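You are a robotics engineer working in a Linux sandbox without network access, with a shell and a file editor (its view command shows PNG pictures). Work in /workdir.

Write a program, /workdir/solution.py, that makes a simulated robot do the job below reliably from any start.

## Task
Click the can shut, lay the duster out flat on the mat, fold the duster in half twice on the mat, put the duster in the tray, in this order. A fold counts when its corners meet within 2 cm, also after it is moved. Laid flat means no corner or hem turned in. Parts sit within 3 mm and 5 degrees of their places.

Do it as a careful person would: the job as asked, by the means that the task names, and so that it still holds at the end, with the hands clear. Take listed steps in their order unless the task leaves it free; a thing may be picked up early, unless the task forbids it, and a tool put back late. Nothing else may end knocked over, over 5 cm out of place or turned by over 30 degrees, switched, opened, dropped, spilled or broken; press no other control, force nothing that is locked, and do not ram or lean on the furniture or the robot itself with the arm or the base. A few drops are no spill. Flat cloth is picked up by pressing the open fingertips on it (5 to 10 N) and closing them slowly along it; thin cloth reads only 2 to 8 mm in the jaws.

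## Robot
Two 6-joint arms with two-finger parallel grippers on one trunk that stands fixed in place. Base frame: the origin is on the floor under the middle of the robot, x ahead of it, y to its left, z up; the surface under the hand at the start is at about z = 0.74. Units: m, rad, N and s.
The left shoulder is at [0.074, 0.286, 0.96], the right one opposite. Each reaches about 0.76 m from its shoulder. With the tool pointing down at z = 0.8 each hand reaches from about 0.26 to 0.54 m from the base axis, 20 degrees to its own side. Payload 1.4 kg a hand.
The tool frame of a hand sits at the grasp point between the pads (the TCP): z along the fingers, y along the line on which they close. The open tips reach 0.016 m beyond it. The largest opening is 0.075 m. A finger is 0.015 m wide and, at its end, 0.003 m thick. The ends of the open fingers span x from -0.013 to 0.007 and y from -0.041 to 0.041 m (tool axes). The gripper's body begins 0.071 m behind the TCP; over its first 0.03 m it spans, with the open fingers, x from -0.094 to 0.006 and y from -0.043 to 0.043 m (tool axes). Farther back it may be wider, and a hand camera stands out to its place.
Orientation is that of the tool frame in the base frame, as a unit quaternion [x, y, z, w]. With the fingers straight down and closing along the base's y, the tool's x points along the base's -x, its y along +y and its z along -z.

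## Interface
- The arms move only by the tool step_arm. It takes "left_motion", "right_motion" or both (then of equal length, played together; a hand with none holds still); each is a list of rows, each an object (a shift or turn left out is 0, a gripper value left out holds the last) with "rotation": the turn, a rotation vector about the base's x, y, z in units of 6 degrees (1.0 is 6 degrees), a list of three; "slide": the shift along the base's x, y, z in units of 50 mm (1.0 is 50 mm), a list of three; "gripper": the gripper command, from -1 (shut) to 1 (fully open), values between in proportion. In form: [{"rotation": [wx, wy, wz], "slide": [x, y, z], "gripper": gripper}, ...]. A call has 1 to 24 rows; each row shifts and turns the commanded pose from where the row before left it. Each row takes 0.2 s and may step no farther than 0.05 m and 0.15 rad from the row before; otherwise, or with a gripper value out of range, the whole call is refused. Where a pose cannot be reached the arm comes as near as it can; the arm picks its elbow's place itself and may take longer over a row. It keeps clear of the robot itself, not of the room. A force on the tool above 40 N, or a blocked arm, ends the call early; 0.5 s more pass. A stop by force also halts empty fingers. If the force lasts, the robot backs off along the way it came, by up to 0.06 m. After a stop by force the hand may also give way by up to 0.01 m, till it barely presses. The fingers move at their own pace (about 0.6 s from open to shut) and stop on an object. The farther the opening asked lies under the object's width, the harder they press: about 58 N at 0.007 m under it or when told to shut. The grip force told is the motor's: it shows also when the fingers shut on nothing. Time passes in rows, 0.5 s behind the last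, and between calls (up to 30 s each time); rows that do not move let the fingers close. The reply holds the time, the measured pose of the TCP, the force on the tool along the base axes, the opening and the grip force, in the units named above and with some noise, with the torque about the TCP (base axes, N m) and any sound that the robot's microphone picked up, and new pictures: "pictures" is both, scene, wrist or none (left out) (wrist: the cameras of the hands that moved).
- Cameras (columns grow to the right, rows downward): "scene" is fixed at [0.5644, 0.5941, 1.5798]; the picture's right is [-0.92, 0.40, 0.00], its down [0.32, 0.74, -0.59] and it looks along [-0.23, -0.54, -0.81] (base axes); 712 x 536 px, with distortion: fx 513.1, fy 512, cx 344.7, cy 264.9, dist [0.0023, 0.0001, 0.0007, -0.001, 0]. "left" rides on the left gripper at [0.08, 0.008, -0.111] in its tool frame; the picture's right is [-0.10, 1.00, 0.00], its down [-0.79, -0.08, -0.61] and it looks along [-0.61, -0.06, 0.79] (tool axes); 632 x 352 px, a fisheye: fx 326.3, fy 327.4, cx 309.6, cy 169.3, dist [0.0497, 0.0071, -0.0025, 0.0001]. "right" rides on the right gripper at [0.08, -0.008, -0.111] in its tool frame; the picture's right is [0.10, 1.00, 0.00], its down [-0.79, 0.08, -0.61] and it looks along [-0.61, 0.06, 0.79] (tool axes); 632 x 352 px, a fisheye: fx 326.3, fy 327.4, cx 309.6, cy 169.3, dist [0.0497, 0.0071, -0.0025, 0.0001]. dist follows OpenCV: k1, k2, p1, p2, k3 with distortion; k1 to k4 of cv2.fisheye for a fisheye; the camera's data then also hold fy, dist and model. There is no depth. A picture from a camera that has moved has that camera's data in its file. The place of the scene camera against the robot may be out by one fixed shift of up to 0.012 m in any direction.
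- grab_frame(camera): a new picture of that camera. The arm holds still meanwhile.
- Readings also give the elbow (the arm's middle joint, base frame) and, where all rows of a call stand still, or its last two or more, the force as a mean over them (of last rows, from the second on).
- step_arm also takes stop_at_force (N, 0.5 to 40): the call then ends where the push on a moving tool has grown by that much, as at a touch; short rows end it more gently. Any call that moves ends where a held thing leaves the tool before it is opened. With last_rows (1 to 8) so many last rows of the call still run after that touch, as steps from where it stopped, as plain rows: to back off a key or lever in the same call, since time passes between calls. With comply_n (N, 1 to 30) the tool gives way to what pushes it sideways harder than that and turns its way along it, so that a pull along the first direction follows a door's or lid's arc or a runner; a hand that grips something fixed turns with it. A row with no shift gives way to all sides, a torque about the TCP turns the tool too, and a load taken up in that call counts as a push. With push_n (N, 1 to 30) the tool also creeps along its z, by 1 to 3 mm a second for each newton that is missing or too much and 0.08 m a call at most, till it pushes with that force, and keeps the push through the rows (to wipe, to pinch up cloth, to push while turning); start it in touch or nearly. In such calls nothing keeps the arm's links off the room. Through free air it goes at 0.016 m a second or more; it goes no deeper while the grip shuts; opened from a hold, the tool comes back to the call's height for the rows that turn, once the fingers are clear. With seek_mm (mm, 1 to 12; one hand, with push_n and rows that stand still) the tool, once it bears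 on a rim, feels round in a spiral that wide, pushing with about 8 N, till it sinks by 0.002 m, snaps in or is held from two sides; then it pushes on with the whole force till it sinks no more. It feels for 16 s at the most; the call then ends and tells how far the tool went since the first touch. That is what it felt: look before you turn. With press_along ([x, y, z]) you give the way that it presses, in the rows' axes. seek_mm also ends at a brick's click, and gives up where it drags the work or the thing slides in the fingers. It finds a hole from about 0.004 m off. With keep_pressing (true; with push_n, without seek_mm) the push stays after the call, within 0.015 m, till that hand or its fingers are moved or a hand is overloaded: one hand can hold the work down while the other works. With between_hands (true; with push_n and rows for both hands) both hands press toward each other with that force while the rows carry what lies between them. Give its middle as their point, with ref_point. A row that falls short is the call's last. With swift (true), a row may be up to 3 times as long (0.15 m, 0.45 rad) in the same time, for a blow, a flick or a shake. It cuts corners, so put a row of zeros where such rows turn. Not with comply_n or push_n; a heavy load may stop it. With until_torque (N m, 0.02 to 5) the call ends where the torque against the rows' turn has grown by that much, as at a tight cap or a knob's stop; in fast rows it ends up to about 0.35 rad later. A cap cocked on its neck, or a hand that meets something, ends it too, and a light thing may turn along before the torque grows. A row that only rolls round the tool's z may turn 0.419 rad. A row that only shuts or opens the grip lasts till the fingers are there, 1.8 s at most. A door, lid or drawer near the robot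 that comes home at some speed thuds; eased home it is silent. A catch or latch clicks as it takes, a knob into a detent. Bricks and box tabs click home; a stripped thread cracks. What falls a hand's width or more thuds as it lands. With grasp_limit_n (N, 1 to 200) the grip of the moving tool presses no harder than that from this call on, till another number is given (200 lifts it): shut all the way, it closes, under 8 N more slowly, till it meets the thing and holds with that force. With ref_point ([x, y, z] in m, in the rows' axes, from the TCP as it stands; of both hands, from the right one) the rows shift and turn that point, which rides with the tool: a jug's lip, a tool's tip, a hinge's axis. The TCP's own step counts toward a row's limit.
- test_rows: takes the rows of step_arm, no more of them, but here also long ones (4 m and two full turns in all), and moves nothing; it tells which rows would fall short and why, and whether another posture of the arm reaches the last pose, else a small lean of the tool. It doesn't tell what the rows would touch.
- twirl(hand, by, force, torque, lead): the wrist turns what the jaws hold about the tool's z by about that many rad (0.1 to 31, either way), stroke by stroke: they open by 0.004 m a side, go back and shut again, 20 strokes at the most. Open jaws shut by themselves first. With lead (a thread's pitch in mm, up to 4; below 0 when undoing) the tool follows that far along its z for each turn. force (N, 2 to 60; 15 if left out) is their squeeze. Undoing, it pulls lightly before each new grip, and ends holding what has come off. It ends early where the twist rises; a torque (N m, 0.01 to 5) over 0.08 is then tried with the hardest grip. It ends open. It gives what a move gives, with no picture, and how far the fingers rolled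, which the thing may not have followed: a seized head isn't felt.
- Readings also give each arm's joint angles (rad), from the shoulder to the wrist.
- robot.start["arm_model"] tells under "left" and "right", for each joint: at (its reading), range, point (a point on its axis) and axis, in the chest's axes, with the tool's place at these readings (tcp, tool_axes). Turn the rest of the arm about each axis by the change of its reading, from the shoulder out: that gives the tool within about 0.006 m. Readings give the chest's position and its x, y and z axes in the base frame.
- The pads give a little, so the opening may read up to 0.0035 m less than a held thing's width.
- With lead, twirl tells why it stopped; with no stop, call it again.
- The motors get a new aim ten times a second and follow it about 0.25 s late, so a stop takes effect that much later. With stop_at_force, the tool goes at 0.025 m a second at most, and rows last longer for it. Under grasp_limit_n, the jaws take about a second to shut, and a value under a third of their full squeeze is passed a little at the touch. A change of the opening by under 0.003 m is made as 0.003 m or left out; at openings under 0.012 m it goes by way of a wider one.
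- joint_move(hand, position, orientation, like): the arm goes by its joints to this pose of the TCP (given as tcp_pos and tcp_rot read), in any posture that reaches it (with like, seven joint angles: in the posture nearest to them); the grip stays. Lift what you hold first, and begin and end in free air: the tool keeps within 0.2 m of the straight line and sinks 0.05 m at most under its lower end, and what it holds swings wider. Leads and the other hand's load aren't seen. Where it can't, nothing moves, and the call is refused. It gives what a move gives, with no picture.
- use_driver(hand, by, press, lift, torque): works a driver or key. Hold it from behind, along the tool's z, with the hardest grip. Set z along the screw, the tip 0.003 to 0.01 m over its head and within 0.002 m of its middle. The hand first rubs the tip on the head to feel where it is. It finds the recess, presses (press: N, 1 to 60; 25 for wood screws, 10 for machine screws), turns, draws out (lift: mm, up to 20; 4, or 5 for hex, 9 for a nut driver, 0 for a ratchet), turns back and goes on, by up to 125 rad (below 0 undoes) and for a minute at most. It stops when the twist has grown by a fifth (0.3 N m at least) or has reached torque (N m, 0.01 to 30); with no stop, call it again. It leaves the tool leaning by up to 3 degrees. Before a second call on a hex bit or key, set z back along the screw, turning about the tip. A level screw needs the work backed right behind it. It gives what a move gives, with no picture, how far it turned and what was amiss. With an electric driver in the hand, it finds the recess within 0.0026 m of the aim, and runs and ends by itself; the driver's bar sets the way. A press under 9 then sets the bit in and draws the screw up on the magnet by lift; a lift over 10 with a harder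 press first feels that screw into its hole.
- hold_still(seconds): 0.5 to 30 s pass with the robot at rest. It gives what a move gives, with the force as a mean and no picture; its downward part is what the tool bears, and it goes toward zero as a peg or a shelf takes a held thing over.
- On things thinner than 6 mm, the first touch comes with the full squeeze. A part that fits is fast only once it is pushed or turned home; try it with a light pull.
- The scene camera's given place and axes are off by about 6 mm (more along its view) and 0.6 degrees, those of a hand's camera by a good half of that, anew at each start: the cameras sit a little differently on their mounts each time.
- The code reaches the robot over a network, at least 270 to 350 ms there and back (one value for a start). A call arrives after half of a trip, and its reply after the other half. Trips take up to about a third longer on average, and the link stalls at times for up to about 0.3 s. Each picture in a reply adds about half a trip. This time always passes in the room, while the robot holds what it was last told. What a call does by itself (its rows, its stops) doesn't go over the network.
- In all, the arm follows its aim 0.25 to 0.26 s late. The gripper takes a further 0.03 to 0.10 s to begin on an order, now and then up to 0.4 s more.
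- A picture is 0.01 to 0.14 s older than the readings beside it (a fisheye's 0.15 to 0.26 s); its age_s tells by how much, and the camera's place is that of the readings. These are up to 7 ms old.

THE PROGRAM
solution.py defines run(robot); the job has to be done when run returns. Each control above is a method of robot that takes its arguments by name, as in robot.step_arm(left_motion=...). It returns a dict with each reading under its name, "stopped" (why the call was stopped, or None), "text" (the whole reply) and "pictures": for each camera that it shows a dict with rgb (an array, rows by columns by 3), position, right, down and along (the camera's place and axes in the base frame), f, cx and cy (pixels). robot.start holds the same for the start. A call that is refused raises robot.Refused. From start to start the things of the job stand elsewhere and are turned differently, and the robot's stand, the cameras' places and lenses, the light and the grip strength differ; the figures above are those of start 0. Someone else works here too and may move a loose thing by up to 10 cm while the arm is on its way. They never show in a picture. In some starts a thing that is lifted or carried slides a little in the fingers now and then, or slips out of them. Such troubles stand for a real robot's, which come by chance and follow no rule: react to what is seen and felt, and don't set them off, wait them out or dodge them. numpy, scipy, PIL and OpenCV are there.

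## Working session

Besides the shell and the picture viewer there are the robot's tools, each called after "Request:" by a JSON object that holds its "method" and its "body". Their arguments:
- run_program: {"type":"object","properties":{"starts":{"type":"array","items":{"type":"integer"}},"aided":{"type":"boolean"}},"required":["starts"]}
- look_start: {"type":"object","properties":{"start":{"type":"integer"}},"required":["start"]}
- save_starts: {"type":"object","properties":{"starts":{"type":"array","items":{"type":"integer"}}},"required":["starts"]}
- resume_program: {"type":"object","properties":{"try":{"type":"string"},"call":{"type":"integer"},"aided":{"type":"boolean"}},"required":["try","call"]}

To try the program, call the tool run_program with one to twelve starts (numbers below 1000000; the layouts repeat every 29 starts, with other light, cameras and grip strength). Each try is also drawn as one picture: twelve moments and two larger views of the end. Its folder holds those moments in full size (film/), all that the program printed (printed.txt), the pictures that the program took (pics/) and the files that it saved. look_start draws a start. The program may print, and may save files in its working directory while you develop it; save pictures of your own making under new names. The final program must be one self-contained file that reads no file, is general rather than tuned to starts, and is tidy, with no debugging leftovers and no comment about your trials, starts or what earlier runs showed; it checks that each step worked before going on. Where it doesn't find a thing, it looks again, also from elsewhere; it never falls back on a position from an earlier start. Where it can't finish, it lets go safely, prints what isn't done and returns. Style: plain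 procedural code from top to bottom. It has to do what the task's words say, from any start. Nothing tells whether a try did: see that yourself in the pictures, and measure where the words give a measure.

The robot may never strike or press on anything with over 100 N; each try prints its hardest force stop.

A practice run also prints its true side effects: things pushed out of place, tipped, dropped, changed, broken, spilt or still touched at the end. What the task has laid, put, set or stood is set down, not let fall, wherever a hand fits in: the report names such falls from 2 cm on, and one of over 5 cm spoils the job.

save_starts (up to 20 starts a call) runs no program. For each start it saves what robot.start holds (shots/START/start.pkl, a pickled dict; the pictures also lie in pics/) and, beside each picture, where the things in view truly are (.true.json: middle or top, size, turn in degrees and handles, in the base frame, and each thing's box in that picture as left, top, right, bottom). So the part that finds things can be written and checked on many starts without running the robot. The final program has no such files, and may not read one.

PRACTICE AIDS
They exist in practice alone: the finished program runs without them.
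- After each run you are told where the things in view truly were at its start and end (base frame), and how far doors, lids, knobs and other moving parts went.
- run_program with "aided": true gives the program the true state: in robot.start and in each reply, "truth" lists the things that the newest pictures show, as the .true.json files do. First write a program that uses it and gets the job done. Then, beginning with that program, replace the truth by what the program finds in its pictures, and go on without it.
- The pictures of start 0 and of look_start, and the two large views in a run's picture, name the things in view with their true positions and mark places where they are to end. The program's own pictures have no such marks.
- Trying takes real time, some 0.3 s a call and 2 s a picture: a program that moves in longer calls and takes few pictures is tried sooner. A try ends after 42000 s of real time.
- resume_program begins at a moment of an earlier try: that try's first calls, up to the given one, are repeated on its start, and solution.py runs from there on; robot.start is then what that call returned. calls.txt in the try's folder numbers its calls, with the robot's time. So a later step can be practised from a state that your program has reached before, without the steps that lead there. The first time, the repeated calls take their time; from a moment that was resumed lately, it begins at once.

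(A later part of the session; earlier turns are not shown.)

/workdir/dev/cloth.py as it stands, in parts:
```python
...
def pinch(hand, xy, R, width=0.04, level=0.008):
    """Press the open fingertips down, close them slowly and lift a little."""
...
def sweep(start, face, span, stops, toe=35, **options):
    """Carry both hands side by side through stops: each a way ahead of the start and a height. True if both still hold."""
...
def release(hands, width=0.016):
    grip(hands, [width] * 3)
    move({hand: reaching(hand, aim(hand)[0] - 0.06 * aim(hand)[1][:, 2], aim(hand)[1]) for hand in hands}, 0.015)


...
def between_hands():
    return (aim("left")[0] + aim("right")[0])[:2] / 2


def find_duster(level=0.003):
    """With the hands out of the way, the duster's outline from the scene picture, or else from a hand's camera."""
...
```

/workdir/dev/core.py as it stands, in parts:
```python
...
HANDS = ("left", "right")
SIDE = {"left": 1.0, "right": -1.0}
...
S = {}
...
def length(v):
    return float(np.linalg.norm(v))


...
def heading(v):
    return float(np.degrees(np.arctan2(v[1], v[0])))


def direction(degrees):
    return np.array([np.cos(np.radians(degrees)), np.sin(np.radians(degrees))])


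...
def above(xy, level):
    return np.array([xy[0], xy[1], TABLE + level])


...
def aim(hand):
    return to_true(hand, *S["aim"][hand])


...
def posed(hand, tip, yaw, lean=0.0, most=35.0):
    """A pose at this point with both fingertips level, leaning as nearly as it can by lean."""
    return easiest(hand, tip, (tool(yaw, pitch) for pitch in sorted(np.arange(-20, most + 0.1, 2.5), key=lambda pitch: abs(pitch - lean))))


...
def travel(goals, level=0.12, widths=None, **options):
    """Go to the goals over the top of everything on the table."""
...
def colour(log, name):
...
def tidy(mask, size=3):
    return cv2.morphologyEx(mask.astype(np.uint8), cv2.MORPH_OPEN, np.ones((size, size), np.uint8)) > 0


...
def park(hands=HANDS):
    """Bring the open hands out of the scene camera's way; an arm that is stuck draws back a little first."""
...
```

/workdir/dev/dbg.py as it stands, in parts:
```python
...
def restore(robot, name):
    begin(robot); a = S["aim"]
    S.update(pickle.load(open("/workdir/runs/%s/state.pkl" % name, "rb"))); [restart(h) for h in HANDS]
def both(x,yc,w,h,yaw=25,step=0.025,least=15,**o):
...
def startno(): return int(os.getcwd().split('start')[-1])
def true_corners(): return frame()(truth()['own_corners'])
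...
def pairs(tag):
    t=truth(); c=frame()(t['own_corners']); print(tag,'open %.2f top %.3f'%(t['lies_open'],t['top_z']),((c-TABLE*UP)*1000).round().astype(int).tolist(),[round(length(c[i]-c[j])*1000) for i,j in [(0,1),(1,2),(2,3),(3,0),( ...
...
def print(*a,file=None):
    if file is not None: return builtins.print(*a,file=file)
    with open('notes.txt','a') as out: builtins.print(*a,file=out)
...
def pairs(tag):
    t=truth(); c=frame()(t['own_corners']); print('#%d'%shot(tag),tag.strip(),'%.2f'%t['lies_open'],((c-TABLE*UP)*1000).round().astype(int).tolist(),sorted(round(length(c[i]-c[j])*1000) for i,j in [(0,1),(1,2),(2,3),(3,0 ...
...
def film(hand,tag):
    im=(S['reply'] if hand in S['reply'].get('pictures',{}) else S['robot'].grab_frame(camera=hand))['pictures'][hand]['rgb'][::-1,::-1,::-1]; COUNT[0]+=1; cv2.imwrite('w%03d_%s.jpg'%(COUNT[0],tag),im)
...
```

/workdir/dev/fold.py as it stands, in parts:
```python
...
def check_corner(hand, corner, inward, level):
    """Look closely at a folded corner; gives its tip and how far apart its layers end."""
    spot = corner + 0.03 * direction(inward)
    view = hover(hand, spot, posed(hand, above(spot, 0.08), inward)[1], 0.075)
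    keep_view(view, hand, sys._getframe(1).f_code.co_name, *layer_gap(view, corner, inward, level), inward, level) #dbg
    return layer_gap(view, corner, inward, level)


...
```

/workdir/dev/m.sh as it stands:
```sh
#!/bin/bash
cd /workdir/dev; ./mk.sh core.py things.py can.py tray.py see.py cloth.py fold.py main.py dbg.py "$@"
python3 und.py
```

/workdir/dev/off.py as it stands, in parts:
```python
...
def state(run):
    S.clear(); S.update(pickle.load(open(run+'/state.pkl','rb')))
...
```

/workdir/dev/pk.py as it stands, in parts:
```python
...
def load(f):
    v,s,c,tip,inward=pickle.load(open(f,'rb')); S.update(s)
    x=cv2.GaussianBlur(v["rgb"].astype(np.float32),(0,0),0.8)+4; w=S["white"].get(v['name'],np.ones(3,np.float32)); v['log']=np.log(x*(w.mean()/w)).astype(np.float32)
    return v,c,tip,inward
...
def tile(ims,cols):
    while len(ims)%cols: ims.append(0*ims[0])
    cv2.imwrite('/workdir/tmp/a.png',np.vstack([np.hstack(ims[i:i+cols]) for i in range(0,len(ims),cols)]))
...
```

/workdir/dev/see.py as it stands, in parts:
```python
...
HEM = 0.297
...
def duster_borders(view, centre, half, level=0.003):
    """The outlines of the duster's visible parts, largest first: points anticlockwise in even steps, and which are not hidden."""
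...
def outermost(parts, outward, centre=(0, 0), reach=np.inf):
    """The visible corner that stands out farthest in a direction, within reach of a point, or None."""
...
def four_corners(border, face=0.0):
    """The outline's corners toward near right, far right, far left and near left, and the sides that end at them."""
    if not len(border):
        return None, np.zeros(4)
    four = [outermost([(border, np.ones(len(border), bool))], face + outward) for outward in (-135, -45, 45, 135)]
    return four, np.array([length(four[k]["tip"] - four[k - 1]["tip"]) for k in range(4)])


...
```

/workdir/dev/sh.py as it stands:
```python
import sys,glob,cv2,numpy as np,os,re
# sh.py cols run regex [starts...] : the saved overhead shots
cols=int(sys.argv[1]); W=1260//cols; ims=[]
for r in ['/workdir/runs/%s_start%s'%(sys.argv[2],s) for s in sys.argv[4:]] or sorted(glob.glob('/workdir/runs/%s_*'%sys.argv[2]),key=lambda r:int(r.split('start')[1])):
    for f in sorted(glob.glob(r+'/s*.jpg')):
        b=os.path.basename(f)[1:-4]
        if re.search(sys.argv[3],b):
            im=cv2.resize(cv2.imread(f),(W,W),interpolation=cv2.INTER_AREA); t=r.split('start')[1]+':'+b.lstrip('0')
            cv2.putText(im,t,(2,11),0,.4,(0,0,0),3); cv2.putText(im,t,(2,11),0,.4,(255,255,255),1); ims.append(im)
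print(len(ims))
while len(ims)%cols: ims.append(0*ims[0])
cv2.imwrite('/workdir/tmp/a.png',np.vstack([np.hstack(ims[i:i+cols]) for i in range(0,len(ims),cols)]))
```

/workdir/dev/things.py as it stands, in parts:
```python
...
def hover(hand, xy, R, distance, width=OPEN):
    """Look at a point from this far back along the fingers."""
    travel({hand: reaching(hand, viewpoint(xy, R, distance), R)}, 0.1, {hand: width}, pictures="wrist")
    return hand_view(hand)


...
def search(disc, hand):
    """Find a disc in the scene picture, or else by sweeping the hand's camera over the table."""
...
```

```bash
cd /workdir/dev; cat ed2.py; cat pk.py; python3 ed2.py 107 once 5 29 34 40 60 64
```

```text
import sys
exec(open('pk.py').read().split("if __name__")[0]); DBG=[]
F=[f for run in sys.argv[1].split(',') for f in files(run,sys.argv[2],sys.argv[4:])]; cols=int(sys.argv[3]); W=1260//cols
ims=[];errs=[]
for f in F:
    v,c,tip,inward=load(f); lev=0.012 if 'tray' in f else 0.007 if 'twice' in f else 0.003
    near=c[np.linalg.norm(c[:,:2]-tip,axis=1)<0.12]; P=on_plane(v,project(v,near),lev)
    t,gap=layer_gap(v,tip,inward,lev)
    true=np.linalg.norm(near[:,None,:2]-near[None,:,:2],axis=2).max()*1000 if len(near) else 99; got=gap*1000; errs.append((round(true),round(np.linalg.norm(near[:,None]-near[None],axis=2).max()*1000) if len(near) else 99,round(got),DBG[4]))
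    grid,log,top,lines,_,tips=DBG; im=np.clip(np.exp(log)[...,::-1],0,255).astype(np.uint8); im[lines]=im[lines]*0.75
    if len(top): im[top]=im[top]*0.85+35
    Q=lambda p:tuple(int(x) for x in ((p-grid[0,0])/0.0005)[::-1]); im=im.copy()
    for p in P: cv2.circle(im,Q(p),3,(0,0,255),-1)
    for p in tips: cv2.circle(im,Q(p),6,(255,0,0),2)
    im=cv2.resize(im[::-1,::-1][20:-20,20:-20],(W,W),interpolation=cv2.INTER_AREA).copy(); cv2.putText(im,'%s:%s %.0f/%.0f'%(f.split('start')[1].split('/')[0],f.split('/p')[-1][1:3],got,true),(2,11),0,.4,(255,255,255),1); ims.append(im)
print(*[('%d/%d:%d e%d'%e).replace(' e0','').replace(' ','') for e in sorted(errs)])
tile(ims,cols)
import sys,glob,pickle,re,os
exec(open('core.py').read()); exec(open('things.py').read()); exec(open('see.py').read())
def load(f):
    v,s,c,tip,inward=pickle.load(open(f,'rb')); S.update(s)
    x=cv2.GaussianBlur(v["rgb"].astype(np.float32),(0,0),0.8)+4; w=S["white"].get(v['name'],np.ones(3,np.float32)); v['log']=np.log(x*(w.mean()/w)).astype(np.float32)
    return v,c,tip,inward
def files(run,pat,starts=()):
    return [f for r in (['/workdir/runs/%s_start%s'%(run,s) for s in starts] or sorted(glob.glob('/workdir/runs/%s_*'%run),key=lambda r:int(r.split('start')[1]))) for f in sorted(glob.glob(r+'/p*.pkl')) if re.search(pat,os.path.basename(f))]
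def draw(f,W,half=0.045,marks=()):
    v,c,tip,inward=load(f); near=c[np.linalg.norm(c[:,:2]-tip,axis=1)<0.08]; m=(near[:,:2].mean(0) if len(near) else tip)+0.02*direction(inward)
    g=np.linspace(half,-half,W); X,Y=np.meshgrid(m[0]+g,m[1]+g,indexing='ij'); lev=0.007 if 'tray' in f else 0.003
    im=sample(v['rgb'],project(v,np.c_[X.ravel(),Y.ravel(),np.full(X.size,TABLE+lev)]).reshape(W,W,2))[:,:,::-1].copy()
    P=lambda p:(int((m[1]+half-p[1])/2/half*W),int((m[0]+half-p[0])/2/half*W))
    for p in near: cv2.circle(im,P(on_plane(v,project(v,p),lev)[0]),1,(0,0,255),-1)
    for p in marks: cv2.circle(im,P(p),4,(255,0,0),1)
    t=f.split('start')[1][:-4].replace('/p0',':'); cv2.putText(im,t,(2,11),0,.4,(0,0,0),3); cv2.putText(im,t,(2,11),0,.4,(255,255,255),1); return im
def tile(ims,cols):
    while len(ims)%cols: ims.append(0*ims[0])
    cv2.imwrite('/workdir/tmp/a.png',np.vstack([np.hstack(ims[i:i+cols]) for i in range(0,len(ims),cols)]))
if __name__=='__main__':
    cols=int(sys.argv[1]); tile([draw(f,1260//cols) for f in files(sys.argv[2],sys.argv[3],sys.argv[4:])],cols)
3/6:7 4/6:5 4/8:10 5/6:1 7/9:11 10/10:10 11/21:6 12/16:7 19/19:8 19/19:17 20/20:28 20/22:29e96 21/21:21 23/23:11 24/24:14 27/29:28e12 28/28:11e11 32/32:20
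```

View /workdir/tmp/a.png

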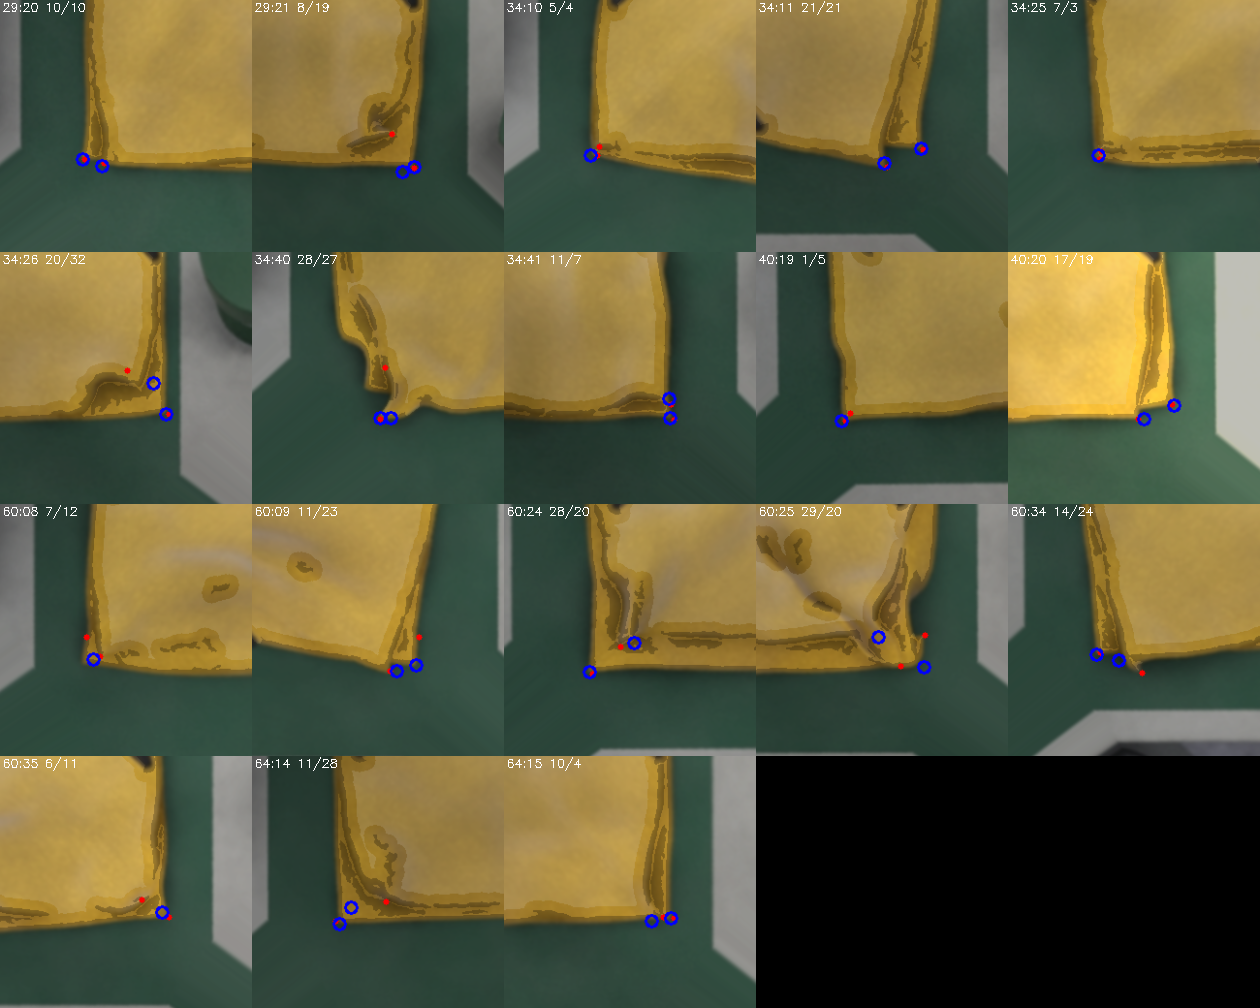

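```bash
cd /workdir/dev; grep -A1 "flat?" ../runs/107_start38/notes.txt | grep -v "^--" | sed -n 19,36p | cut -c1-170; grep -E "strip|placed|half|lower|released|pinch" ../runs/107_start60/notes.txt | sed -n 3,14p | cut -c1-200; cat some.py | head -20; python3 sh.py 7 107 . 40
```

```text
flat? 0.903 [0.279 0.282 0.277 0.268] [0.403 0.369] [(88, 2), (180, 20), (89, 2), (79, 7)] -0.005
#15 truly t=828 0.93 [26, 28, 27, 27, 41, 36] z [0 1 0 0]
flat? 0.939 [0.279 0.248 0.3   0.293] [0.401 0.385] [(93, 2), (137, 0), (89, 2), (92, 3)] -0.016
#16 truly t=852 0.96 [29, 29, 26, 27, 41, 38] z [0 1 0 0]
flat? 0.914 [0.279 0.246 0.283 0.292] [0.4   0.371] [(92, 2), (124, 0), (89, 2), (92, 3)] -0.014
#17 truly t=874 0.94 [29, 29, 26, 26, 41, 37] z [0 1 0 0]
flat? 0.921 [0.271 0.288 0.275 0.291] [0.411 0.376] [(83, 3), (131, 0), (87, 3), (93, 3)] -0.017
#18 truly t=897 0.95 [29, 28, 27, 28, 42, 37] z [0 1 0 0]
flat? 0.891 [0.274 0.283 0.257 0.289] [0.41  0.361] [(84, 4), (128, 0), (87, 4), (97, 2)] -0.017
#19 truly t=920 0.92 [29, 28, 27, 26, 42, 35] z [0 1 0 0]
flat? 0.936 [0.268 0.291 0.296 0.276] [0.38  0.403] [(96, 2), (88, 4), (107, 4), (92, 4)] -0.013
#21 truly t=1041 0.96 [27, 29, 28, 27, 41, 37] z [2 0 0 0]
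flat? 0.956 [0.286 0.286 0.293 0.275] [0.387 0.403] [(96, 3), (89, 4), (108, 5), (91, 5)] -0.012
#22 truly t=1065 0.98 [29, 29, 27, 27, 41, 38] z [2 0 0 0]
flat? 0.924 [0.286 0.286 0.284 0.277] [0.378 0.407] [(97, 1), (83, 5), (106, 5), (90, 4)] -0.024
#23 truly t=1088 0.95 [29, 29, 26, 27, 41, 37] z [1 0 0 0]
flat? 0.943 [0.283 0.291 0.29  0.275] [0.383 0.405] [(95, 2), (86, 5), (109, 5), (91, 4)] -0.024
#24 truly t=1112 0.97 [28, 29, 27, 27, 41, 37] z [1 0 0 0]
 pinch right take_corner w 58 roll 0.0/0.1 lean -0 off 1 0 z -0.4 up 24 o 2.0
 pinch left take_corner w 58 roll 0.0/-0.2 lean -0 off 1 0 z 0.8 up 27 o 2.2
 lower right [(array([ 0.326, -0.084]), 89, 1)]
 lower left [(array([0.348, 0.211]), 90, 1)]
 half x 0.337 aside 7 across 295 turn -4
 placed [array([ 1., -4.,  8.]), array([ 1.,  6., 10.])] {'left': np.float64(0.003817715914185432), 'right': np.float64(0.0039240031871054125)}
#7 released 0.45 [[338, -86, 1], [323, -71, 7], [348, 205, 17], [362, 209, 1]]
strip? 0.430 [0.282 0.135 0.318 0.132] [(89, 6), (62, 12), (89, 3), (92, 3)]
 pinch left <genexpr> w 40 roll -1.4/-1.1 lean -0 off 1 1 z -0.9 up 14 o 2.7
 pinch left take_corner w 58 roll 0.0/-0.1 lean -0 off 0 -0 z -2.1 up 17 o 2.5
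 pinch right take_corner w 58 roll 0.0/-0.1 lean -0 off 1 -0 z 0.1 up 25 o 3.0
 pinch left take_corner w 58 roll 0.0/-0.2 lean -0 off 1 -1 z -0.3 up 29 o 2.5
import sys,glob,cv2,numpy as np,os
# some.py cols crop run_start:n,n ...
cols=int(sys.argv[1]); c=int(sys.argv[2]); W=1260//cols; ims=[]
for a in sys.argv[3:]:
    r,ns=a.split(':'); r,s=r.split('_')
    for n in ns.split(','):
        f=glob.glob('/workdir/runs/%s_start%s/s%03d_*.jpg'%(r,s,int(n)))[0]; im=cv2.imread(f); k=c*im.shape[0]//315
        im=cv2.resize(im[k:im.shape[0]-k,k+k//2:im.shape[0]-k+k//2],(W,W),interpolation=cv2.INTER_CUBIC); t=s+':'+os.path.basename(f)[1:-4].lstrip('0')
        cv2.putText(im,t,(2,11),0,.4,(0,0,0),3); cv2.putText(im,t,(2,11),0,.4,(255,255,255),1); ims.append(im)
while len(ims)%cols: ims.append(0*ims[0])
cv2.imwrite('/workdir/tmp/a.png',np.vstack([np.hstack(ims[i:i+cols]) for i in range(0,len(ims),cols)]))
38
```

View /workdir/tmp/a.png

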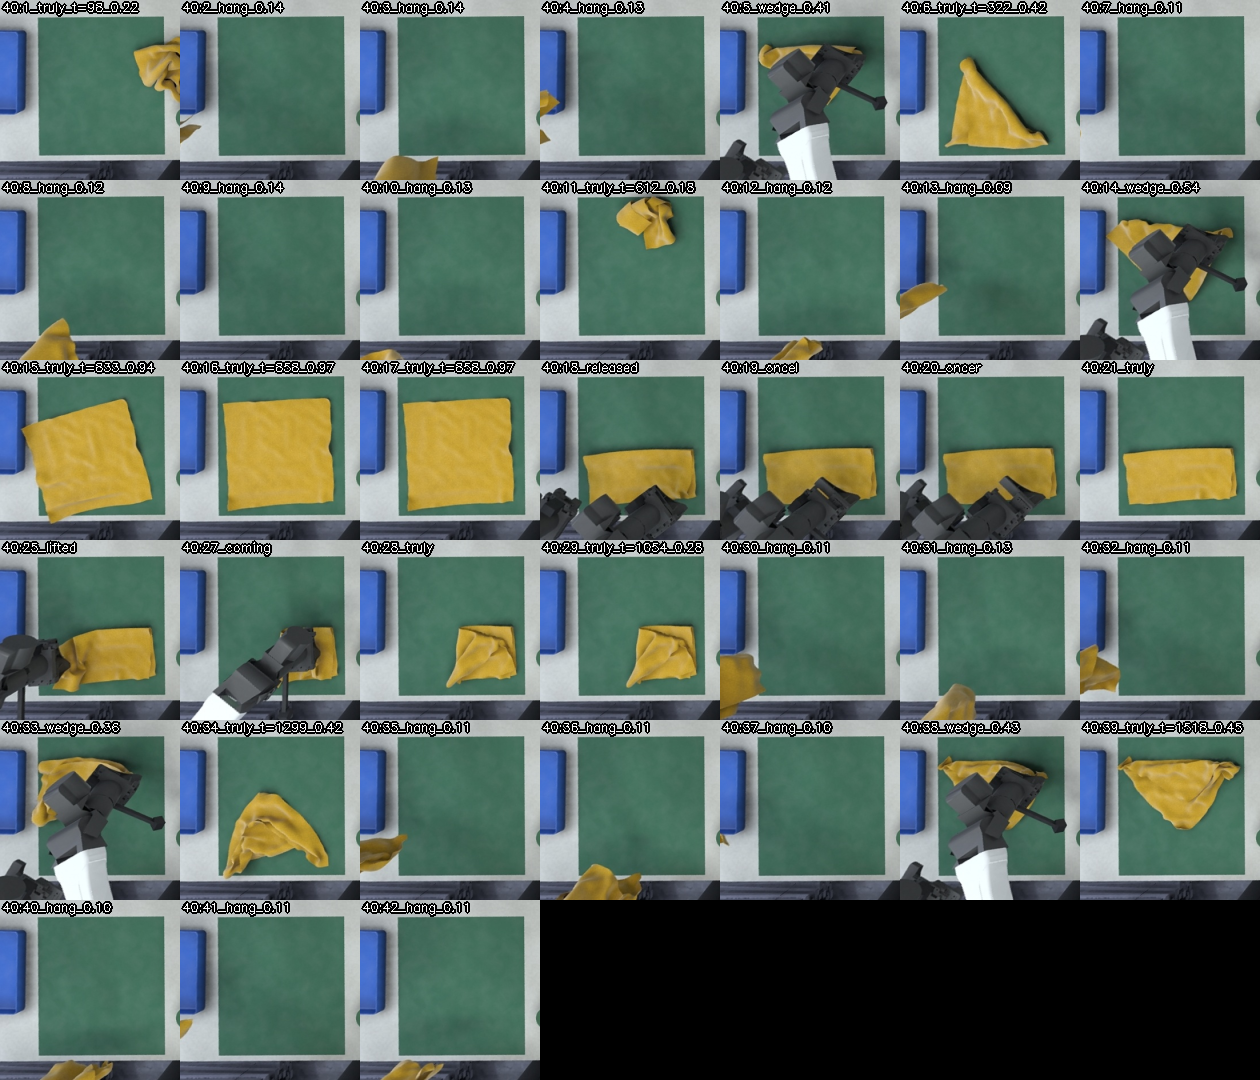

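```bash
cd /workdir/dev; grep -E "crept|regrip|tail|hang|behind|scoop" ../runs/107_start40/notes.txt | cut -c1-150 | head -32; cat > msk.py <<'E'
import sys
exec(open('pk.py').read().split("if __name__")[0])
r='/workdir/runs/'+sys.argv[1]; cam=sys.argv[2]; S.update(pickle.load(open(r+'/state.pkl','rb'))); ims=[]
for f in sorted(glob.glob(r+'/pics/*_%s.png'%cam))[int(sys.argv[3]):int(sys.argv[4])]:
    im=cv2.imread(f); x=cv2.GaussianBlur(im[...,::-1].astype(np.float32),(0,0),0.8)+4; w=S['white'][cam]; log=np.log(x*(w.mean()/w))
    m=tidy(colour(log,'yellow')).astype(np.uint8); cv2.drawContours(im,cv2.findContours(m,cv2.RETR_LIST,cv2.CHAIN_APPROX_NONE)[0],-1,(0,0,255),2)
    im=cv2.resize(im[::-1,::-1],(315,176)).copy(); cv2.putText(im,os.path.basename(f)[:3],(2,11),0,.4,(255,0,255),1); ims.append(im)
tile(ims,4)
E
python3 msk.py 107_start40 right 9 29
```

```text
 crept 2 0.0016
#2 hang 0.14 [16, 19, 4, 21, 23, 20] z [37 34 16 17]
 tail (array([0.435, 0.132]), 70, (0.08, 0.08), 0.204)
#3 hang 0.14 [15, 18, 4, 20, 23, 18] z [36 33 16 17]
 regrip (array([0.394, 0.082]), 93, (0.025, 0.04))
 crept 5 0.0018
#4 hang 0.13 [11, 15, 16, 20, 5, 27] z [21 13 26 40]
 tail (array([0.455, 0.222]), 65, (0.12, 0.025), 0.301)
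 crept 8 0.0016
#7 hang 0.11 [4, 14, 13, 20, 11, 23] z [20 19 29 39]
 tail (array([0.416, 0.161]), 151, (0.025, 0.025), 0.235)
#8 hang 0.12 [3, 15, 14, 20, 12, 23] z [20 19 29 39]
 regrip (array([0.456, 0.029]), 180, (0, 0))
 crept 6 0.002
#9 hang 0.14 [7, 6, 14, 11, 12, 13] z [30 36 41 29]
 tail None
#10 hang 0.13 [7, 7, 15, 10, 13, 12] z [30 37 42 29]
 regrip (array([0.504, 0.085]), 98, (0.06, 0.04))
 crept 0 0.0088
#12 hang 0.12 [13, 16, 17, 15, 27, 10] z [12 24 39 25]
 regrip (array([0.384, 0.054]), 89, (0.04, 0.08))
 crept 7 0.0018
#13 hang 0.09 [24, 12, 16, 19, 35, 6] z [41 17  6 22]
 tail (array([0.412, 0.216]), 87, (0.08, 0.06), 0.287)
 scoop slid 6 -1.3/6/12 -2.2/9/15 -1.7/10/15 STOP 2.0/-5/7 1.6/-2/10 o 2.8
 behind 1.00 seen 0.22
 crept 7 0.0016
#30 hang 0.11 [1, 27, 6, 24, 28, 23] z [42 42 15 19]
 tail (array([0.452, 0.167]), 79, (0.12, 0.12), 0.247)
#31 hang 0.13 [1, 28, 4, 24, 28, 24] z [43 42 15 19]
 regrip (array([0.343, 0.083]), 27, (0.06, 0.04))
 crept 2 0.0016
```

View /workdir/tmp/a.png

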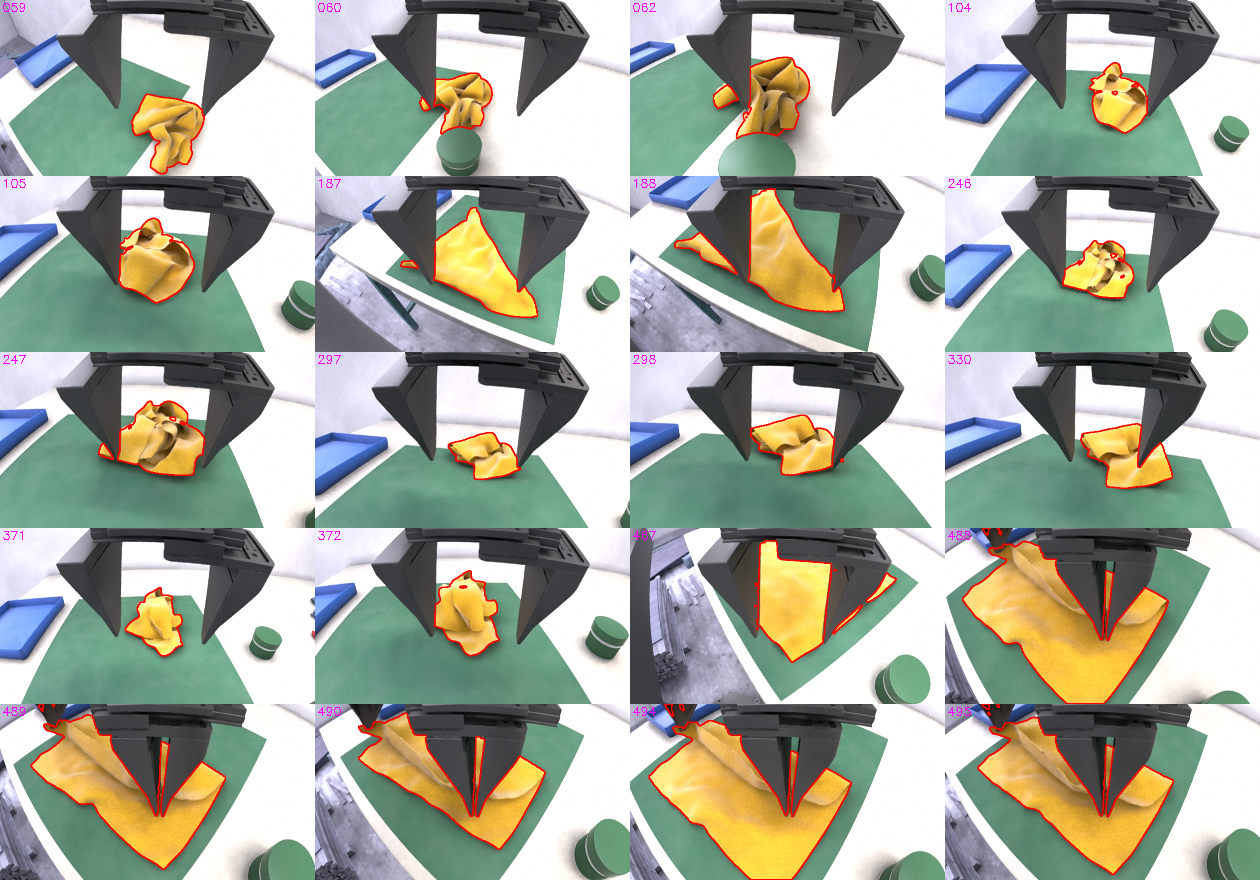

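```bash
cd /workdir/runs; for r in 107_start{40,34,38,60,29,45} 101_start{54,34,29}; do echo -n "$r: "; grep -E "shut<take_tip|lower<take_tip" $r/log.txt | awk '{ if ($2 ~ /^lower/) { if (p) printf "| "; p=0 } else { for(i=1;i<=NF;i++) if ($i ~ /^o[0-9-]/) printf "%s ", substr($i,2); p=1 } }'; echo; done; grep -h " scoop " 107_start*/notes.txt | cut -c1-120; grep -h behind 10[017]_start*/notes.txt | sort | uniq -c | sort -k3 | tail -12
```

```text
107_start40: 0.0 0.0 1.6 | 0.0 0.0 0.0 0.0 1.2 1.8 | 0.0 0.0 0.0 0.0 0.2 0.4 0.4 0.6 1.6 | 0.0 0.0 0.0 0.6 1.2 1.4 2.0 | 0.0 0.0 0.0 0.0 0.0 0.0 0.0 0.0 0.0 | 8.8 | 0.0 0.0 1.2 0.0 0.0 0.0 1.4 1.8 | 0.0 0.0 0.0 0.0 0.0 0.0 0.0 1.6 | 0.2 1.2 1.6 | 0.0 0.0 0.0 0.0 0.0 0.0 0.0 1.8 | 7.0 | 0.8 1.2 1.2 1.8 | 0.0 0.0 0.0 0.0 2.0 
107_start34: 0.0 1.6 | 0.0 0.0 0.0 1.2 1.2 2.0 | 0.0 0.0 0.0 0.0 1.6 | 0.0 0.0 0.0 0.0 0.0 0.0 0.0 2.0 | 0.0 0.0 0.0 0.0 0.0 0.0 0.0 0.0 0.0 
107_start38: 0.0 0.0 0.0 1.1 2.0 | 0.0 0.0 0.0 0.0 0.0 1.4 1.4 1.4 1.8 
107_start60: 0.0 0.8 1.3 2.0 | 0.0 0.0 0.0 0.0 0.0 0.0 0.0 0.0 0.0 | 0.0 0.0 0.0 0.0 0.0 0.0 0.0 0.0 0.0 | 0.0 0.0 0.0 0.0 1.8 | 0.0 0.0 0.0 0.0 1.5 | 0.0 0.0 0.0 0.0 1.5 | 0.0 0.0 0.0 0.5 1.5 | 1.5 
107_start29: 0.0 0.0 1.9 | 
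107_start45: 0.9 1.0 1.5 
101_start54: 0.7 1.4 1.4 1.8 | 0.0 0.0 0.0 0.0 0.0 0.0 0.0 0.0 1.6 | 0.0 0.2 0.5 1.2 1.6 | 0.0 0.9 1.6 
101_start34: 0.0 1.6 | 0.0 0.0 0.0 0.0 0.0 1.2 1.2 1.6 | 0.0 0.0 0.0 0.0 0.0 0.0 0.0 0.0 1.6 
101_start29: 0.0 1.9 | 0.0 0.0 0.0 0.0 0.0 0.0 2.4 | 0.0 0.0 0.0 0.0 0.0 0.0 1.6 | 0.0 0.0 1.1 1.9 
 scoop slid 2 -1.0/8/12 STOP -1.3/10/6 -1.1/9/10 STOP -0.4/4/11 0.3/4/13 o 4.3
 scoop slid 1 -0.1/2/5 -0.1/2/5 -0.5/2/9 0.4/2/10 -0.6/2/9 o 4.1
 scoop slid 6 -1.3/6/12 -2.2/9/15 -1.7/10/15 STOP 2.0/-5/7 1.6/-2/10 o 2.8
 scoop slid 1 -1.0/7/13 -1.0/7/13 STOP -0.4/7/7 -0.2/5/12 -0.4/3/13 o 4.4
 scoop slid 1 -0.2/3/8 -0.2/3/7 -0.3/2/5 0.4/1/11 -0.5/2/9 o 4.3
 scoop slid 2 -1.4/6/10 -1.4/8/12 -0.7/7/12 0.8/-4/14 1.0/-4/14 o 7.1
 scoop slid 1 -0.2/2/8 -0.5/3/9 -0.8/4/8 -0.1/3/9 0.1/3/8 o 4.4
 scoop slid 1 STOP -0.9/7/9 -1.1/9/11 -0.7/5/14 0.7/-5/15 0.5/-2/14 o 4.4
 scoop slid 3 0.4/-1/8 -0.1/2/7 -0.0/2/11 0.2/3/8 -0.8/4/8 o 4.1
 scoop slid 1 0.2/-0/11 -1.2/6/13 -0.6/6/12 0.4/-3/15 0.4/-4/14 o 10.0
 scoop slid 0 -1.5/7/14 STOP -1.1/10/9 -0.8/8/12 0.2/-1/14 0.6/-2/15 o 6.7
 scoop slid 2 -0.0/3/10 -0.1/3/9 -0.0/2/11 STOP 0.2/3/3 -0.0/4/7 o 3.6
 scoop slid 1 -1.4/5/13 -0.9/5/14 -1.1/8/16 0.4/-2/9 1.5/-5/14 o 6.4
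 scoop slid 2 -0.8/4/7 -0.8/4/7 -0.5/3/9 0.1/3/11 0.0/0/10 o 5.5
 scoop slid 2 -1.3/7/14 -1.4/8/14 -1.1/5/15 0.2/1/14 0.9/-4/13 o 7.0
 scoop slid 1 -0.2/1/9 -0.3/2/10 -0.4/2/11 -0.1/2/7 -0.2/3/9 o 3.8
      1  behind 0.00 seen 0.67
      1  behind 0.00 seen 0.70
      3  behind 0.00 seen 0.75
      2  behind 0.00 seen 0.83
      1  behind 0.00 seen 0.86
      2  behind 0.00 seen 0.88
      2  behind 0.00 seen 0.95
      1  behind 0.00 seen 0.97
      1  behind 0.00 seen 0.98
      2  behind 0.00 seen 1.00
      1  behind 1.00 seen 0.00
      1  behind 1.00 seen 0.22
```

```bash
cd /workdir/dev; cat > typ.py <<'E'
import glob,re,pickle,numpy as np,os
rows=[]
for r in sorted(glob.glob('/workdir/runs/*_start*')):
    if not (os.path.exists(r+'/state.pkl') and os.path.exists(r+'/notes.txt')): continue
    try: st=pickle.load(open(r+'/state.pkl','rb'))
    except Exception: continue
    if 'roles' not in st: continue
    T=open(r+'/notes.txt').read(); segs=T.split('== flat True')
    seg=segs[-1] if '== ' in segs[-1] else segs[-2] if len(segs)>2 else None
    if seg is None: continue
    m=re.search(r'oncer [\d.]+ (\[\[.*\]\])',seg)
    if not m: continue
    c=np.array(eval(m.group(1))); pre=seg[:m.start()]
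    o={h:re.findall(r'pinch %s .* o ([\d.]+)'%h,pre) for h in('left','right')}
    if not(o['left'] and o['right']): continue
    rows.append((st['roles'][1],'R',c[1]-c[0],o['right'][-1],r[14:])); rows.append((st['roles'][2],'L',(c[2]-c[3])*[1,-1,1],o['left'][-1],r[14:]))
for k in range(4):
    for h in 'RL':
        x=[r for r in rows if r[0]==k and r[1]==h]
        print(k,h,len(x),' '.join('%d,%d,%d(%s)'%(*r[2],r[3]) for r in x))
E
python3 typ.py
```

```text
0 R 7 16,11,17(2.7) 8,11,8(3.0) 6,2,7(2.6) -5,15,2(2.0) -3,10,11(2.0) -8,17,4(3.0) -1,4,7(2.3)
0 L 15 3,7,6(2.2) -4,13,5(2.2) 7,6,0(2.3) -3,8,3(2.1) 0,8,4(2.0) 2,5,2(2.0) 1,4,3(2.0) 1,7,13(1.8) -2,10,1(2.7) 3,0,5(2.0) -1,2,7(2.4) 1,7,8(2.3) 0,10,6(1.7) 1,8,4(2.2) 7,3,3(2.5)
1 R 15 5,6,2(2.6) 6,2,4(1.6) 14,5,2(1.8) 5,5,0(2.1) -2,8,10(2.0) 11,0,6(2.4) 5,6,1(2.0) 6,8,0(1.6) 16,9,4(1.9) 23,22,-1(1.6) 2,8,2(2.0) 7,-1,5(1.8) 5,-1,1(2.4) 8,-3,-3(2.4) -2,8,3(2.1)
1 L 3 18,7,17(1.7) 4,9,2(2.0) 9,-1,0(2.0)
2 R 3 -32,-3,7(2.5) -3,7,9(2.4) 6,9,18(2.5)
2 L 3 3,3,0(2.3) 1,5,-1(2.2) -8,16,6(2.6)
3 R 3 7,4,1(2.0) 14,2,8(2.2) 9,-1,0(2.0)
3 L 7 19,6,-10(2.2) -4,16,0(2.0) -3,6,-6(2.1) 3,4,1(1.4) -4,-3,3(1.8) -10,22,-3(2.5) 10,26,0(1.7)
```

```bash
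cd /workdir/dev; cat > rl.py <<'E'
import glob,re,sys,numpy as np
for run in sys.argv[1:]:
  for r in sorted(glob.glob('/workdir/runs/%s_*'%run)):
    T=open(r+'/notes.txt').read(); segs=T.split('== flat True')
    for pre,seg in zip(segs,segs[1:]):
        a=re.search(r'released [\d.]+ (\[\[.*\]\])',seg); b=re.search(r'oncer [\d.]+ (\[\[.*\]\])',seg)
        if not(a and b): continue
        f=re.findall(r'flat\? .* (\[\(.*\)\])',pre)[-1]; f=eval(f); h=seg[:a.start()]
        a,b=(np.array(eval(m.group(1))) for m in (a,b)); F=lambda v:'%d,%d,%d'%tuple(v)
        o={k:','.join(re.findall(r'pinch %s .* o ([\d.]+)'%k,h)) for k in('left','right')}
        print(r[14:].replace('start',''),'h%d'%h.count(' half '),'R',f[0],o['right'],F(a[1]-a[0]),'>',F(b[1]-b[0]),'| L',f[3],o['left'],F((a[2]-a[3])*[1,-1,1]),'>',F((b[2]-b[3])*[1,-1,1]))
E
python3 rl.py 100 101 107
```

```text
100_10 h1 R (84, 3) 2.6 3,6,1 > 5,6,2 | L (92, 3) 2.2 0,10,11 > 3,7,6
100_12 h1 R (84, 2) 2.3 6,4,1 > 8,0,0 | L (99, 2) 1.4 2,10,5 > -2,11,1
100_12 h1 R (91, 3) 2.0 10,4,6 > 7,4,1 | L (91, 3) 2.3 -1,12,-1 > 3,3,0
100_13 h1 R (79, 2) 2.2 -8,10,12 > -13,13,14 | L (90, 2) 1.4 15,19,-3 > 11,8,-2
100_13 h1 R (102, 1) 2.5 -32,-3,6 > -32,-3,7 | L (99, 3) 2.2 16,12,-9 > 19,6,-10
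100_15 h1 R (92, 1) 2.7 10,15,24 > 16,11,17 | L (93, 3) 2.0 6,12,1 > -4,16,0
100_2 h2 R (93, 6) 3.0 10,15,6 > 8,11,8 | L (89, 3) 1.7 21,7,20 > 18,7,17
100_3 h2 R (89, 4) 2.4 -1,12,10 > -5,12,4 | L (88, 0) 3.1 15,5,19 > 16,2,16
100_3 h2 R (77, 3) 2.6 -3,5,8 > 6,2,7 | L (91, 2) 2.0 8,9,7 > 4,9,2
100_4 h1 R (95, 3) 1.6 8,5,2 > 6,2,4 | L (78, 4) 2.2 0,11,3 > -4,13,5
100_6 h1 R (97, 3) 2.1 4,-4,6 > 5,-5,0 | L (78, 1) 2.4 -9,20,13 > -10,19,16
100_6 h1 R (71, 1) 2.4 1,2,2 > -3,7,9 | L (64, 6) 2.1 10,4,-5 > -3,6,-6
100_7 h1 R (91, 3) 1.8 11,8,2 > 14,5,2 | L (98, 0) 2.3 8,8,4 > 7,6,0
100_8 h1 R (84, 2) 2.0 11,-11,1 > 11,-13,0 | L (91, 4) 2.4 -20,18,8 > -18,17,8
100_8 h1 R (80, 6) 2.2 10,6,6 > 14,2,8 | L (85, 6) 2.2 -1,4,0 > 1,5,-1
101_30 h1 R (87, 4) 2.1 4,5,1 > 5,5,0 | L (93, 1) 2.1 -2,9,2 > -3,8,3
101_34 h1 R (99, 2) 2.0 -8,18,-2 > -15,19,0 | L (92, 3) 2.3 -7,12,17 > 2,4,9
101_34 h1 R (102, 2) 2.0 8,-2,3 > 9,-1,0 | L (92, 1) 2.0 4,7,4 > 0,8,4
101_43 h1 R (94, 2) 2.0 0,7,10 > -2,8,10 | L (91, 2) 2.0 5,4,4 > 2,5,2
101_45 h1 R (84, 8) 2.4 8,8,3 > 11,0,6 | L (94, 3) 2.6 -5,16,6 > -8,16,6
101_50 h1 R (94, 1) 2.0 13,2,2 > 5,6,1 | L (55, 0) 2.0 4,4,5 > 1,4,3
101_51 h2 R (91, 1) 2.0 -3,18,7 > -5,15,2 | L (97, 1) 2.0 10,4,1 > 9,-1,0
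101_54 h2 R (83, 6) 1.6 5,13,-1 > 6,8,0 | L (90, 2) 1.8 -3,8,10 > 1,7,13
101_55 h2 R (88, 5) 2.0 -2,8,20 > -3,10,11 | L (87, 7) 1.4 2,7,1 > 3,4,1
107_29 h1 R (97, 2) 1.9 24,20,-5 > 16,9,4 | L (96, 5) 2.7 13,19,4 > -2,10,1
107_34 h1 R (102, 3) 2.0 0,19,2 > -9,19,0 | L (96, 2) 2.0 0,1,6 > 4,0,4
107_34 h1 R (98, 7) 1.6 14,22,0 > 23,22,-1 | L (93, 3) 2.0 3,1,10 > 3,0,5
107_34 h4 R (91, 3) 2.0 2,11,2 > 7,0,5 | L (91, 1) 2.0 -13,-9,6 > -27,-5,9
107_40 h2 R (94, 3) 3.0 -5,19,3 > -8,17,4 | L (81, 2) 1.8 -5,-1,7 > -4,-3,3
107_45 h1 R (90, 3) 2.0 5,9,2 > 2,8,2 | L (89, 3) 2.4 0,5,6 > -1,2,7
107_54 h1 R (75, 1) 1.8 9,-2,8 > 7,-1,5 | L (88, 4) 2.3 1,4,13 > 1,7,8
107_57 h2 R (94, 2) 2.4 3,1,2 > 5,-1,1 | L (87, 1) 1.7 3,9,10 > 0,10,6
107_60 h1 R (89, 2) 2.0 -15,15,6 > -18,15,0 | L (101, 2) 2.2 -14,4,16 > -11,4,11
107_60 h4 R (88, 4) 2.2 -17,10,9 > -17,10,9 | L (78, 4) 1.8 14,14,1 > 14,14,1
107_60 h2 R (85, 2) 2.5 2,11,19 > 6,9,18 | L (94, 5) 2.5 -6,25,-5 > -10,22,-3
107_61 h1 R (89, 4) 2.4 7,-1,-2 > 8,-3,-3 | L (99, 1) 2.2 2,9,7 > 1,8,4
107_64 h2 R (94, 1) 2.3 0,9,17 > -1,4,7 | L (95, 2) 1.7 12,25,-1 > 10,26,0
107_65 h1 R (100, 1) 2.1 1,12,4 > -2,8,3 | L (89, 1) 2.5 1,8,2 > 7,3,3
```

```bash
cd /workdir/dev; ls -d v* old* 2>/dev/null | tr '\n' ' '; for f in $(ls e[0-9]*.py | sort -V); do echo "$f: $(grep -o '^def [a-z_0-9]*' $f | cut -c5- | grep -v '^run$\|^setup$' | tr '\n' ' ')"; done | grep -v ': $' | tr '\n' ';'; echo; cat ../runs/*/solution.py | grep -A1 -E "^def (fold|halve|lift_mid|mid|crease)" | grep '"""' | sort | uniq -c | sort -rn | cut -c1-190
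```

```text
old v.py v074 v080 v083 v090 v100 vis0.py e3.py: stretch ;e4.py: trial ;e6.py: both ;e8.py: hang_and_tail ;e10.py: shake ;e11.py: dist shut goto hang ;e12.py: hang ;e13.py: close hang ;e14.py: take first ;e18.py: heap ;e19.py: pairs ;e21.py: probe ;e22.py: pat ;e23.py: close ;e26.py: scoop2 ;e31.py: mark ;e32.py: mark snap ;e33.py: mark ;e34.py: lay_variant take_end ;e36.py: film scoop_test edge_at scoop_series ;e37.py: vee ;e38.py: scoop ;e39.py: joints ;e40.py: joints ;e42.py: fold_again ;e43.py: peek iron fold_again ;e48.py: roles_strip ;e49.py: stow ;e50.py: stow ;e52.py: now ;
    170     """Hang the duster from two corners, lay its lower half on the mat and bring the held corners back onto the other two."""
     50     """How far the new crease lies from the strip's left end at its near and far edges, or None."""
     49     """One go at the duster, from however it lies. The number of steps that are done is kept up to date."""
     45     """One go at the duster, from however it lies; gives the number of its steps that are then done."""
     40     """Take the strip's right end by its middle, carry it over onto the left end and stroke its hem out."""
     39     """Scoop up the strip's left end, carry it over onto the right end and smooth its hem out."""
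     36     """Take the strip's right end, carry it over onto the left end and stroke its hem out."""
     29     """Scoop up the strip's left end, carry it over to just short of the right end and smooth its hem out."""
     14     """Take the strip's right end, carry it over till the new crease lies in the middle and stroke its hem out."""
     12     """Scoop up the strip's right end, carry it over onto the left end and smooth its hem out."""
      8     """Take the strip's near end in both hands and carry it over onto the far end."""
      8     """Carry what the hands hold in a taut arch toward the targets, and stop this high over the table."""
      3     """Take the strip's near end by its middle and carry it over onto the far end."""
      1     """Carry what the hands hold in a low arch to the targets."""
```

```bash
cd /workdir/dev; mkdir -p v107; cp core.py things.py can.py tray.py see.py cloth.py fold.py main.py v107/; cat e53.py; cat callat.sh; grep -n "" ../runs/107_start54/calls.txt | sed -n 1,2p; ./callat.sh 107_start54 300
```

```text
V={}; LIMIT=9999; ROUNDS=1
def setup(): pass
def run(robot):
    restore(robot, "101_start%d" % startno()); globals()["LIMIT"]=robot.start["time"]+300; print("== flat",bool(lay_flat()))
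#!/bin/bash
awk -v t=$2 '$2>=t-3 && $2<=t+3' /workdir/runs/$1/calls.txt | tr '\n' ';'; echo
1:1 3.1 s step_arm
2:2 3.5 s grab_frame
130 300.5 s step_arm;131 300.9 s grab_frame;132 302.0 s grab_frame;133 302.7 s grab_frame;
```

```bash
cd /workdir/dev; cat > e54.py <<'E'
V={}; LIMIT=9999; ROUNDS=1
def setup(): pass
def hem_middle(hand, near, far):
    yaw = heading(far - near) - 90 * SIDE[hand]
    spot = (near + far) / 2
    view = hover(hand, spot + 0.085 * direction(yaw), posed(hand, above(spot, 0.12), yaw)[1], 0.13)
    parts = duster_borders(view, spot, 0.19)
    ends = [outermost(parts, heading(p - spot - HEM / 2 * direction(yaw)), p, 0.03) for p in (near, far)]
    print(" ends", [c and (np.round((c["tip"] - p) * 1000), round(c["angle"]), round(c["blunt"] * 1000)) for c, p in zip(ends, (near, far))])
    near, far = (c["tip"] if c else p for c, p in zip(ends, (near, far)))
    border = np.vstack([b for b, _ in parts])
    spot = (near + far) / 2
    edge = border[np.argmin(np.linalg.norm(border - spot, axis=1))]
    film(hand, "side")
    return spot + ((edge - spot) @ direction(yaw)) * direction(yaw), yaw
def offs(tag):
    c = pairs(tag); print("   >> %s R %s L %s" % (tag, np.round((c[1] - c[0]) * 1000), np.round((c[2] - c[3]) * 1000)))
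def middle_fold(four, width):
    c = true_corners(); S['roles'] = [int(np.argmin(np.linalg.norm(c[:, :2] - four[k]['point'], axis=1))) for k in (1, 0, 3, 2)]; c = c[S['roles']]
    spots = {}
    for hand, near, far, t in (("right", 0, 1, c[:2].mean(0)), ("left", 3, 2, c[2:].mean(0))):
        spots[hand] = hem_middle(hand, four[near]["tip"], four[far]["tip"]); park([hand])
        print(" middle", hand, np.round((spots[hand][0] - t[:2]) * 1000))
    for hand, (spot, yaw) in spots.items():
        spot = spot + 0.006 * direction(yaw); R = posed(hand, above(spot, 0), yaw)[1]
        travel({hand: (above(spot, 0.04), R)}, 0.08, {hand: width})
        if not pinch(hand, spot, R, width): return False
    span = length((aim("left")[0] - aim("right")[0])[:2]); start = np.array([max(0.305, S["mat"][0] - 0.14), S["mat"][1]])
    sweep(between_hands(), 0, span, [(0, 0.06), (0, 0.2)], 90, pictures="wrist"); film("right", "up"); offs("up")
    for k in range(2):
        sweep(start, 0, span, [(-0.04, 0.2)], 90); offs("hang")
        sweep(start, 0, span, [(-0.03, 0.165), (0.03, 0.115), (0.11, 0.045), (0.16, 0.012)], 90); offs("laid")
        if k == 0: sweep(start, 0, span, [(0.06, 0.13), (0.03, 0.2)], 90)
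    release(HANDS); offs("released")
    four = four_corners(find_duster()[0])[0]; offs("free")
    for hand, k in (("left", 3), ("right", 0)): check_corner(hand, four[k]["tip"], -45 * SIDE[hand], 0.003)
def run(robot):
    restore(robot, "107_start%d" % startno()); middle_fold(four_corners(find_duster()[0])[0], 0.03)
E
./m.sh e54.py
```

```text
dups ['play', 'fold_once', 'run', 'report', 'pairs']
shadow cloth in layer_gap
undefined run {'refusal'}
```

Request:
{"method": "resume_program", "body": {"try": "107_start54", "call": 130, "aided": true}}

```text
start 54: the program ran to its end; ended at 343 s after 16 calls; force stops 0; side effects: none; picture: runs/108_start54/film.png
truly, at the start (base frame, m): wax can middle [0.404, -0.12, 0.759], turned 11.0 degrees; wax can lid middle [0.319, -0.197, 0.746], turned 72.0 degrees; duster middle [0.549, -0.21, 0.759], its own corners [[0.487, -0.192, 0.741], [0.477, -0.282, 0.752], [0.594, -0.165, 0.744], [0.561, -0.095, 0.744]], 25% lying open; mat top [0.46, 0.105, 0.74], turned -90.0 degrees; tray top [0.425, 0.307, 0.744], turned -79.0 degrees; crayon middle [0.371, -0.361, 0.748], turned -20.0 degrees; tray middle [0.425, 0.307, 0.755], turned -79.0 degrees
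truly, at the end (base frame, m): wax can middle [0.405, -0.12, 0.759], turned 11.0 degrees; wax can lid middle [0.405, -0.12, 0.777], turned 133.0 degrees; duster middle [0.442, 0.112, 0.742], its own corners [[0.286, 0.251, 0.741], [0.317, -0.041, 0.755], [0.594, -0.029, 0.741], [0.581, 0.261, 0.741]], 97% lying open; mat top [0.46, 0.105, 0.74], turned -90.0 degrees; tray top [0.422, 0.426, 0.744], turned -90.0 degrees; tray middle [0.422, 0.426, 0.755], turned -90.0 degrees
```

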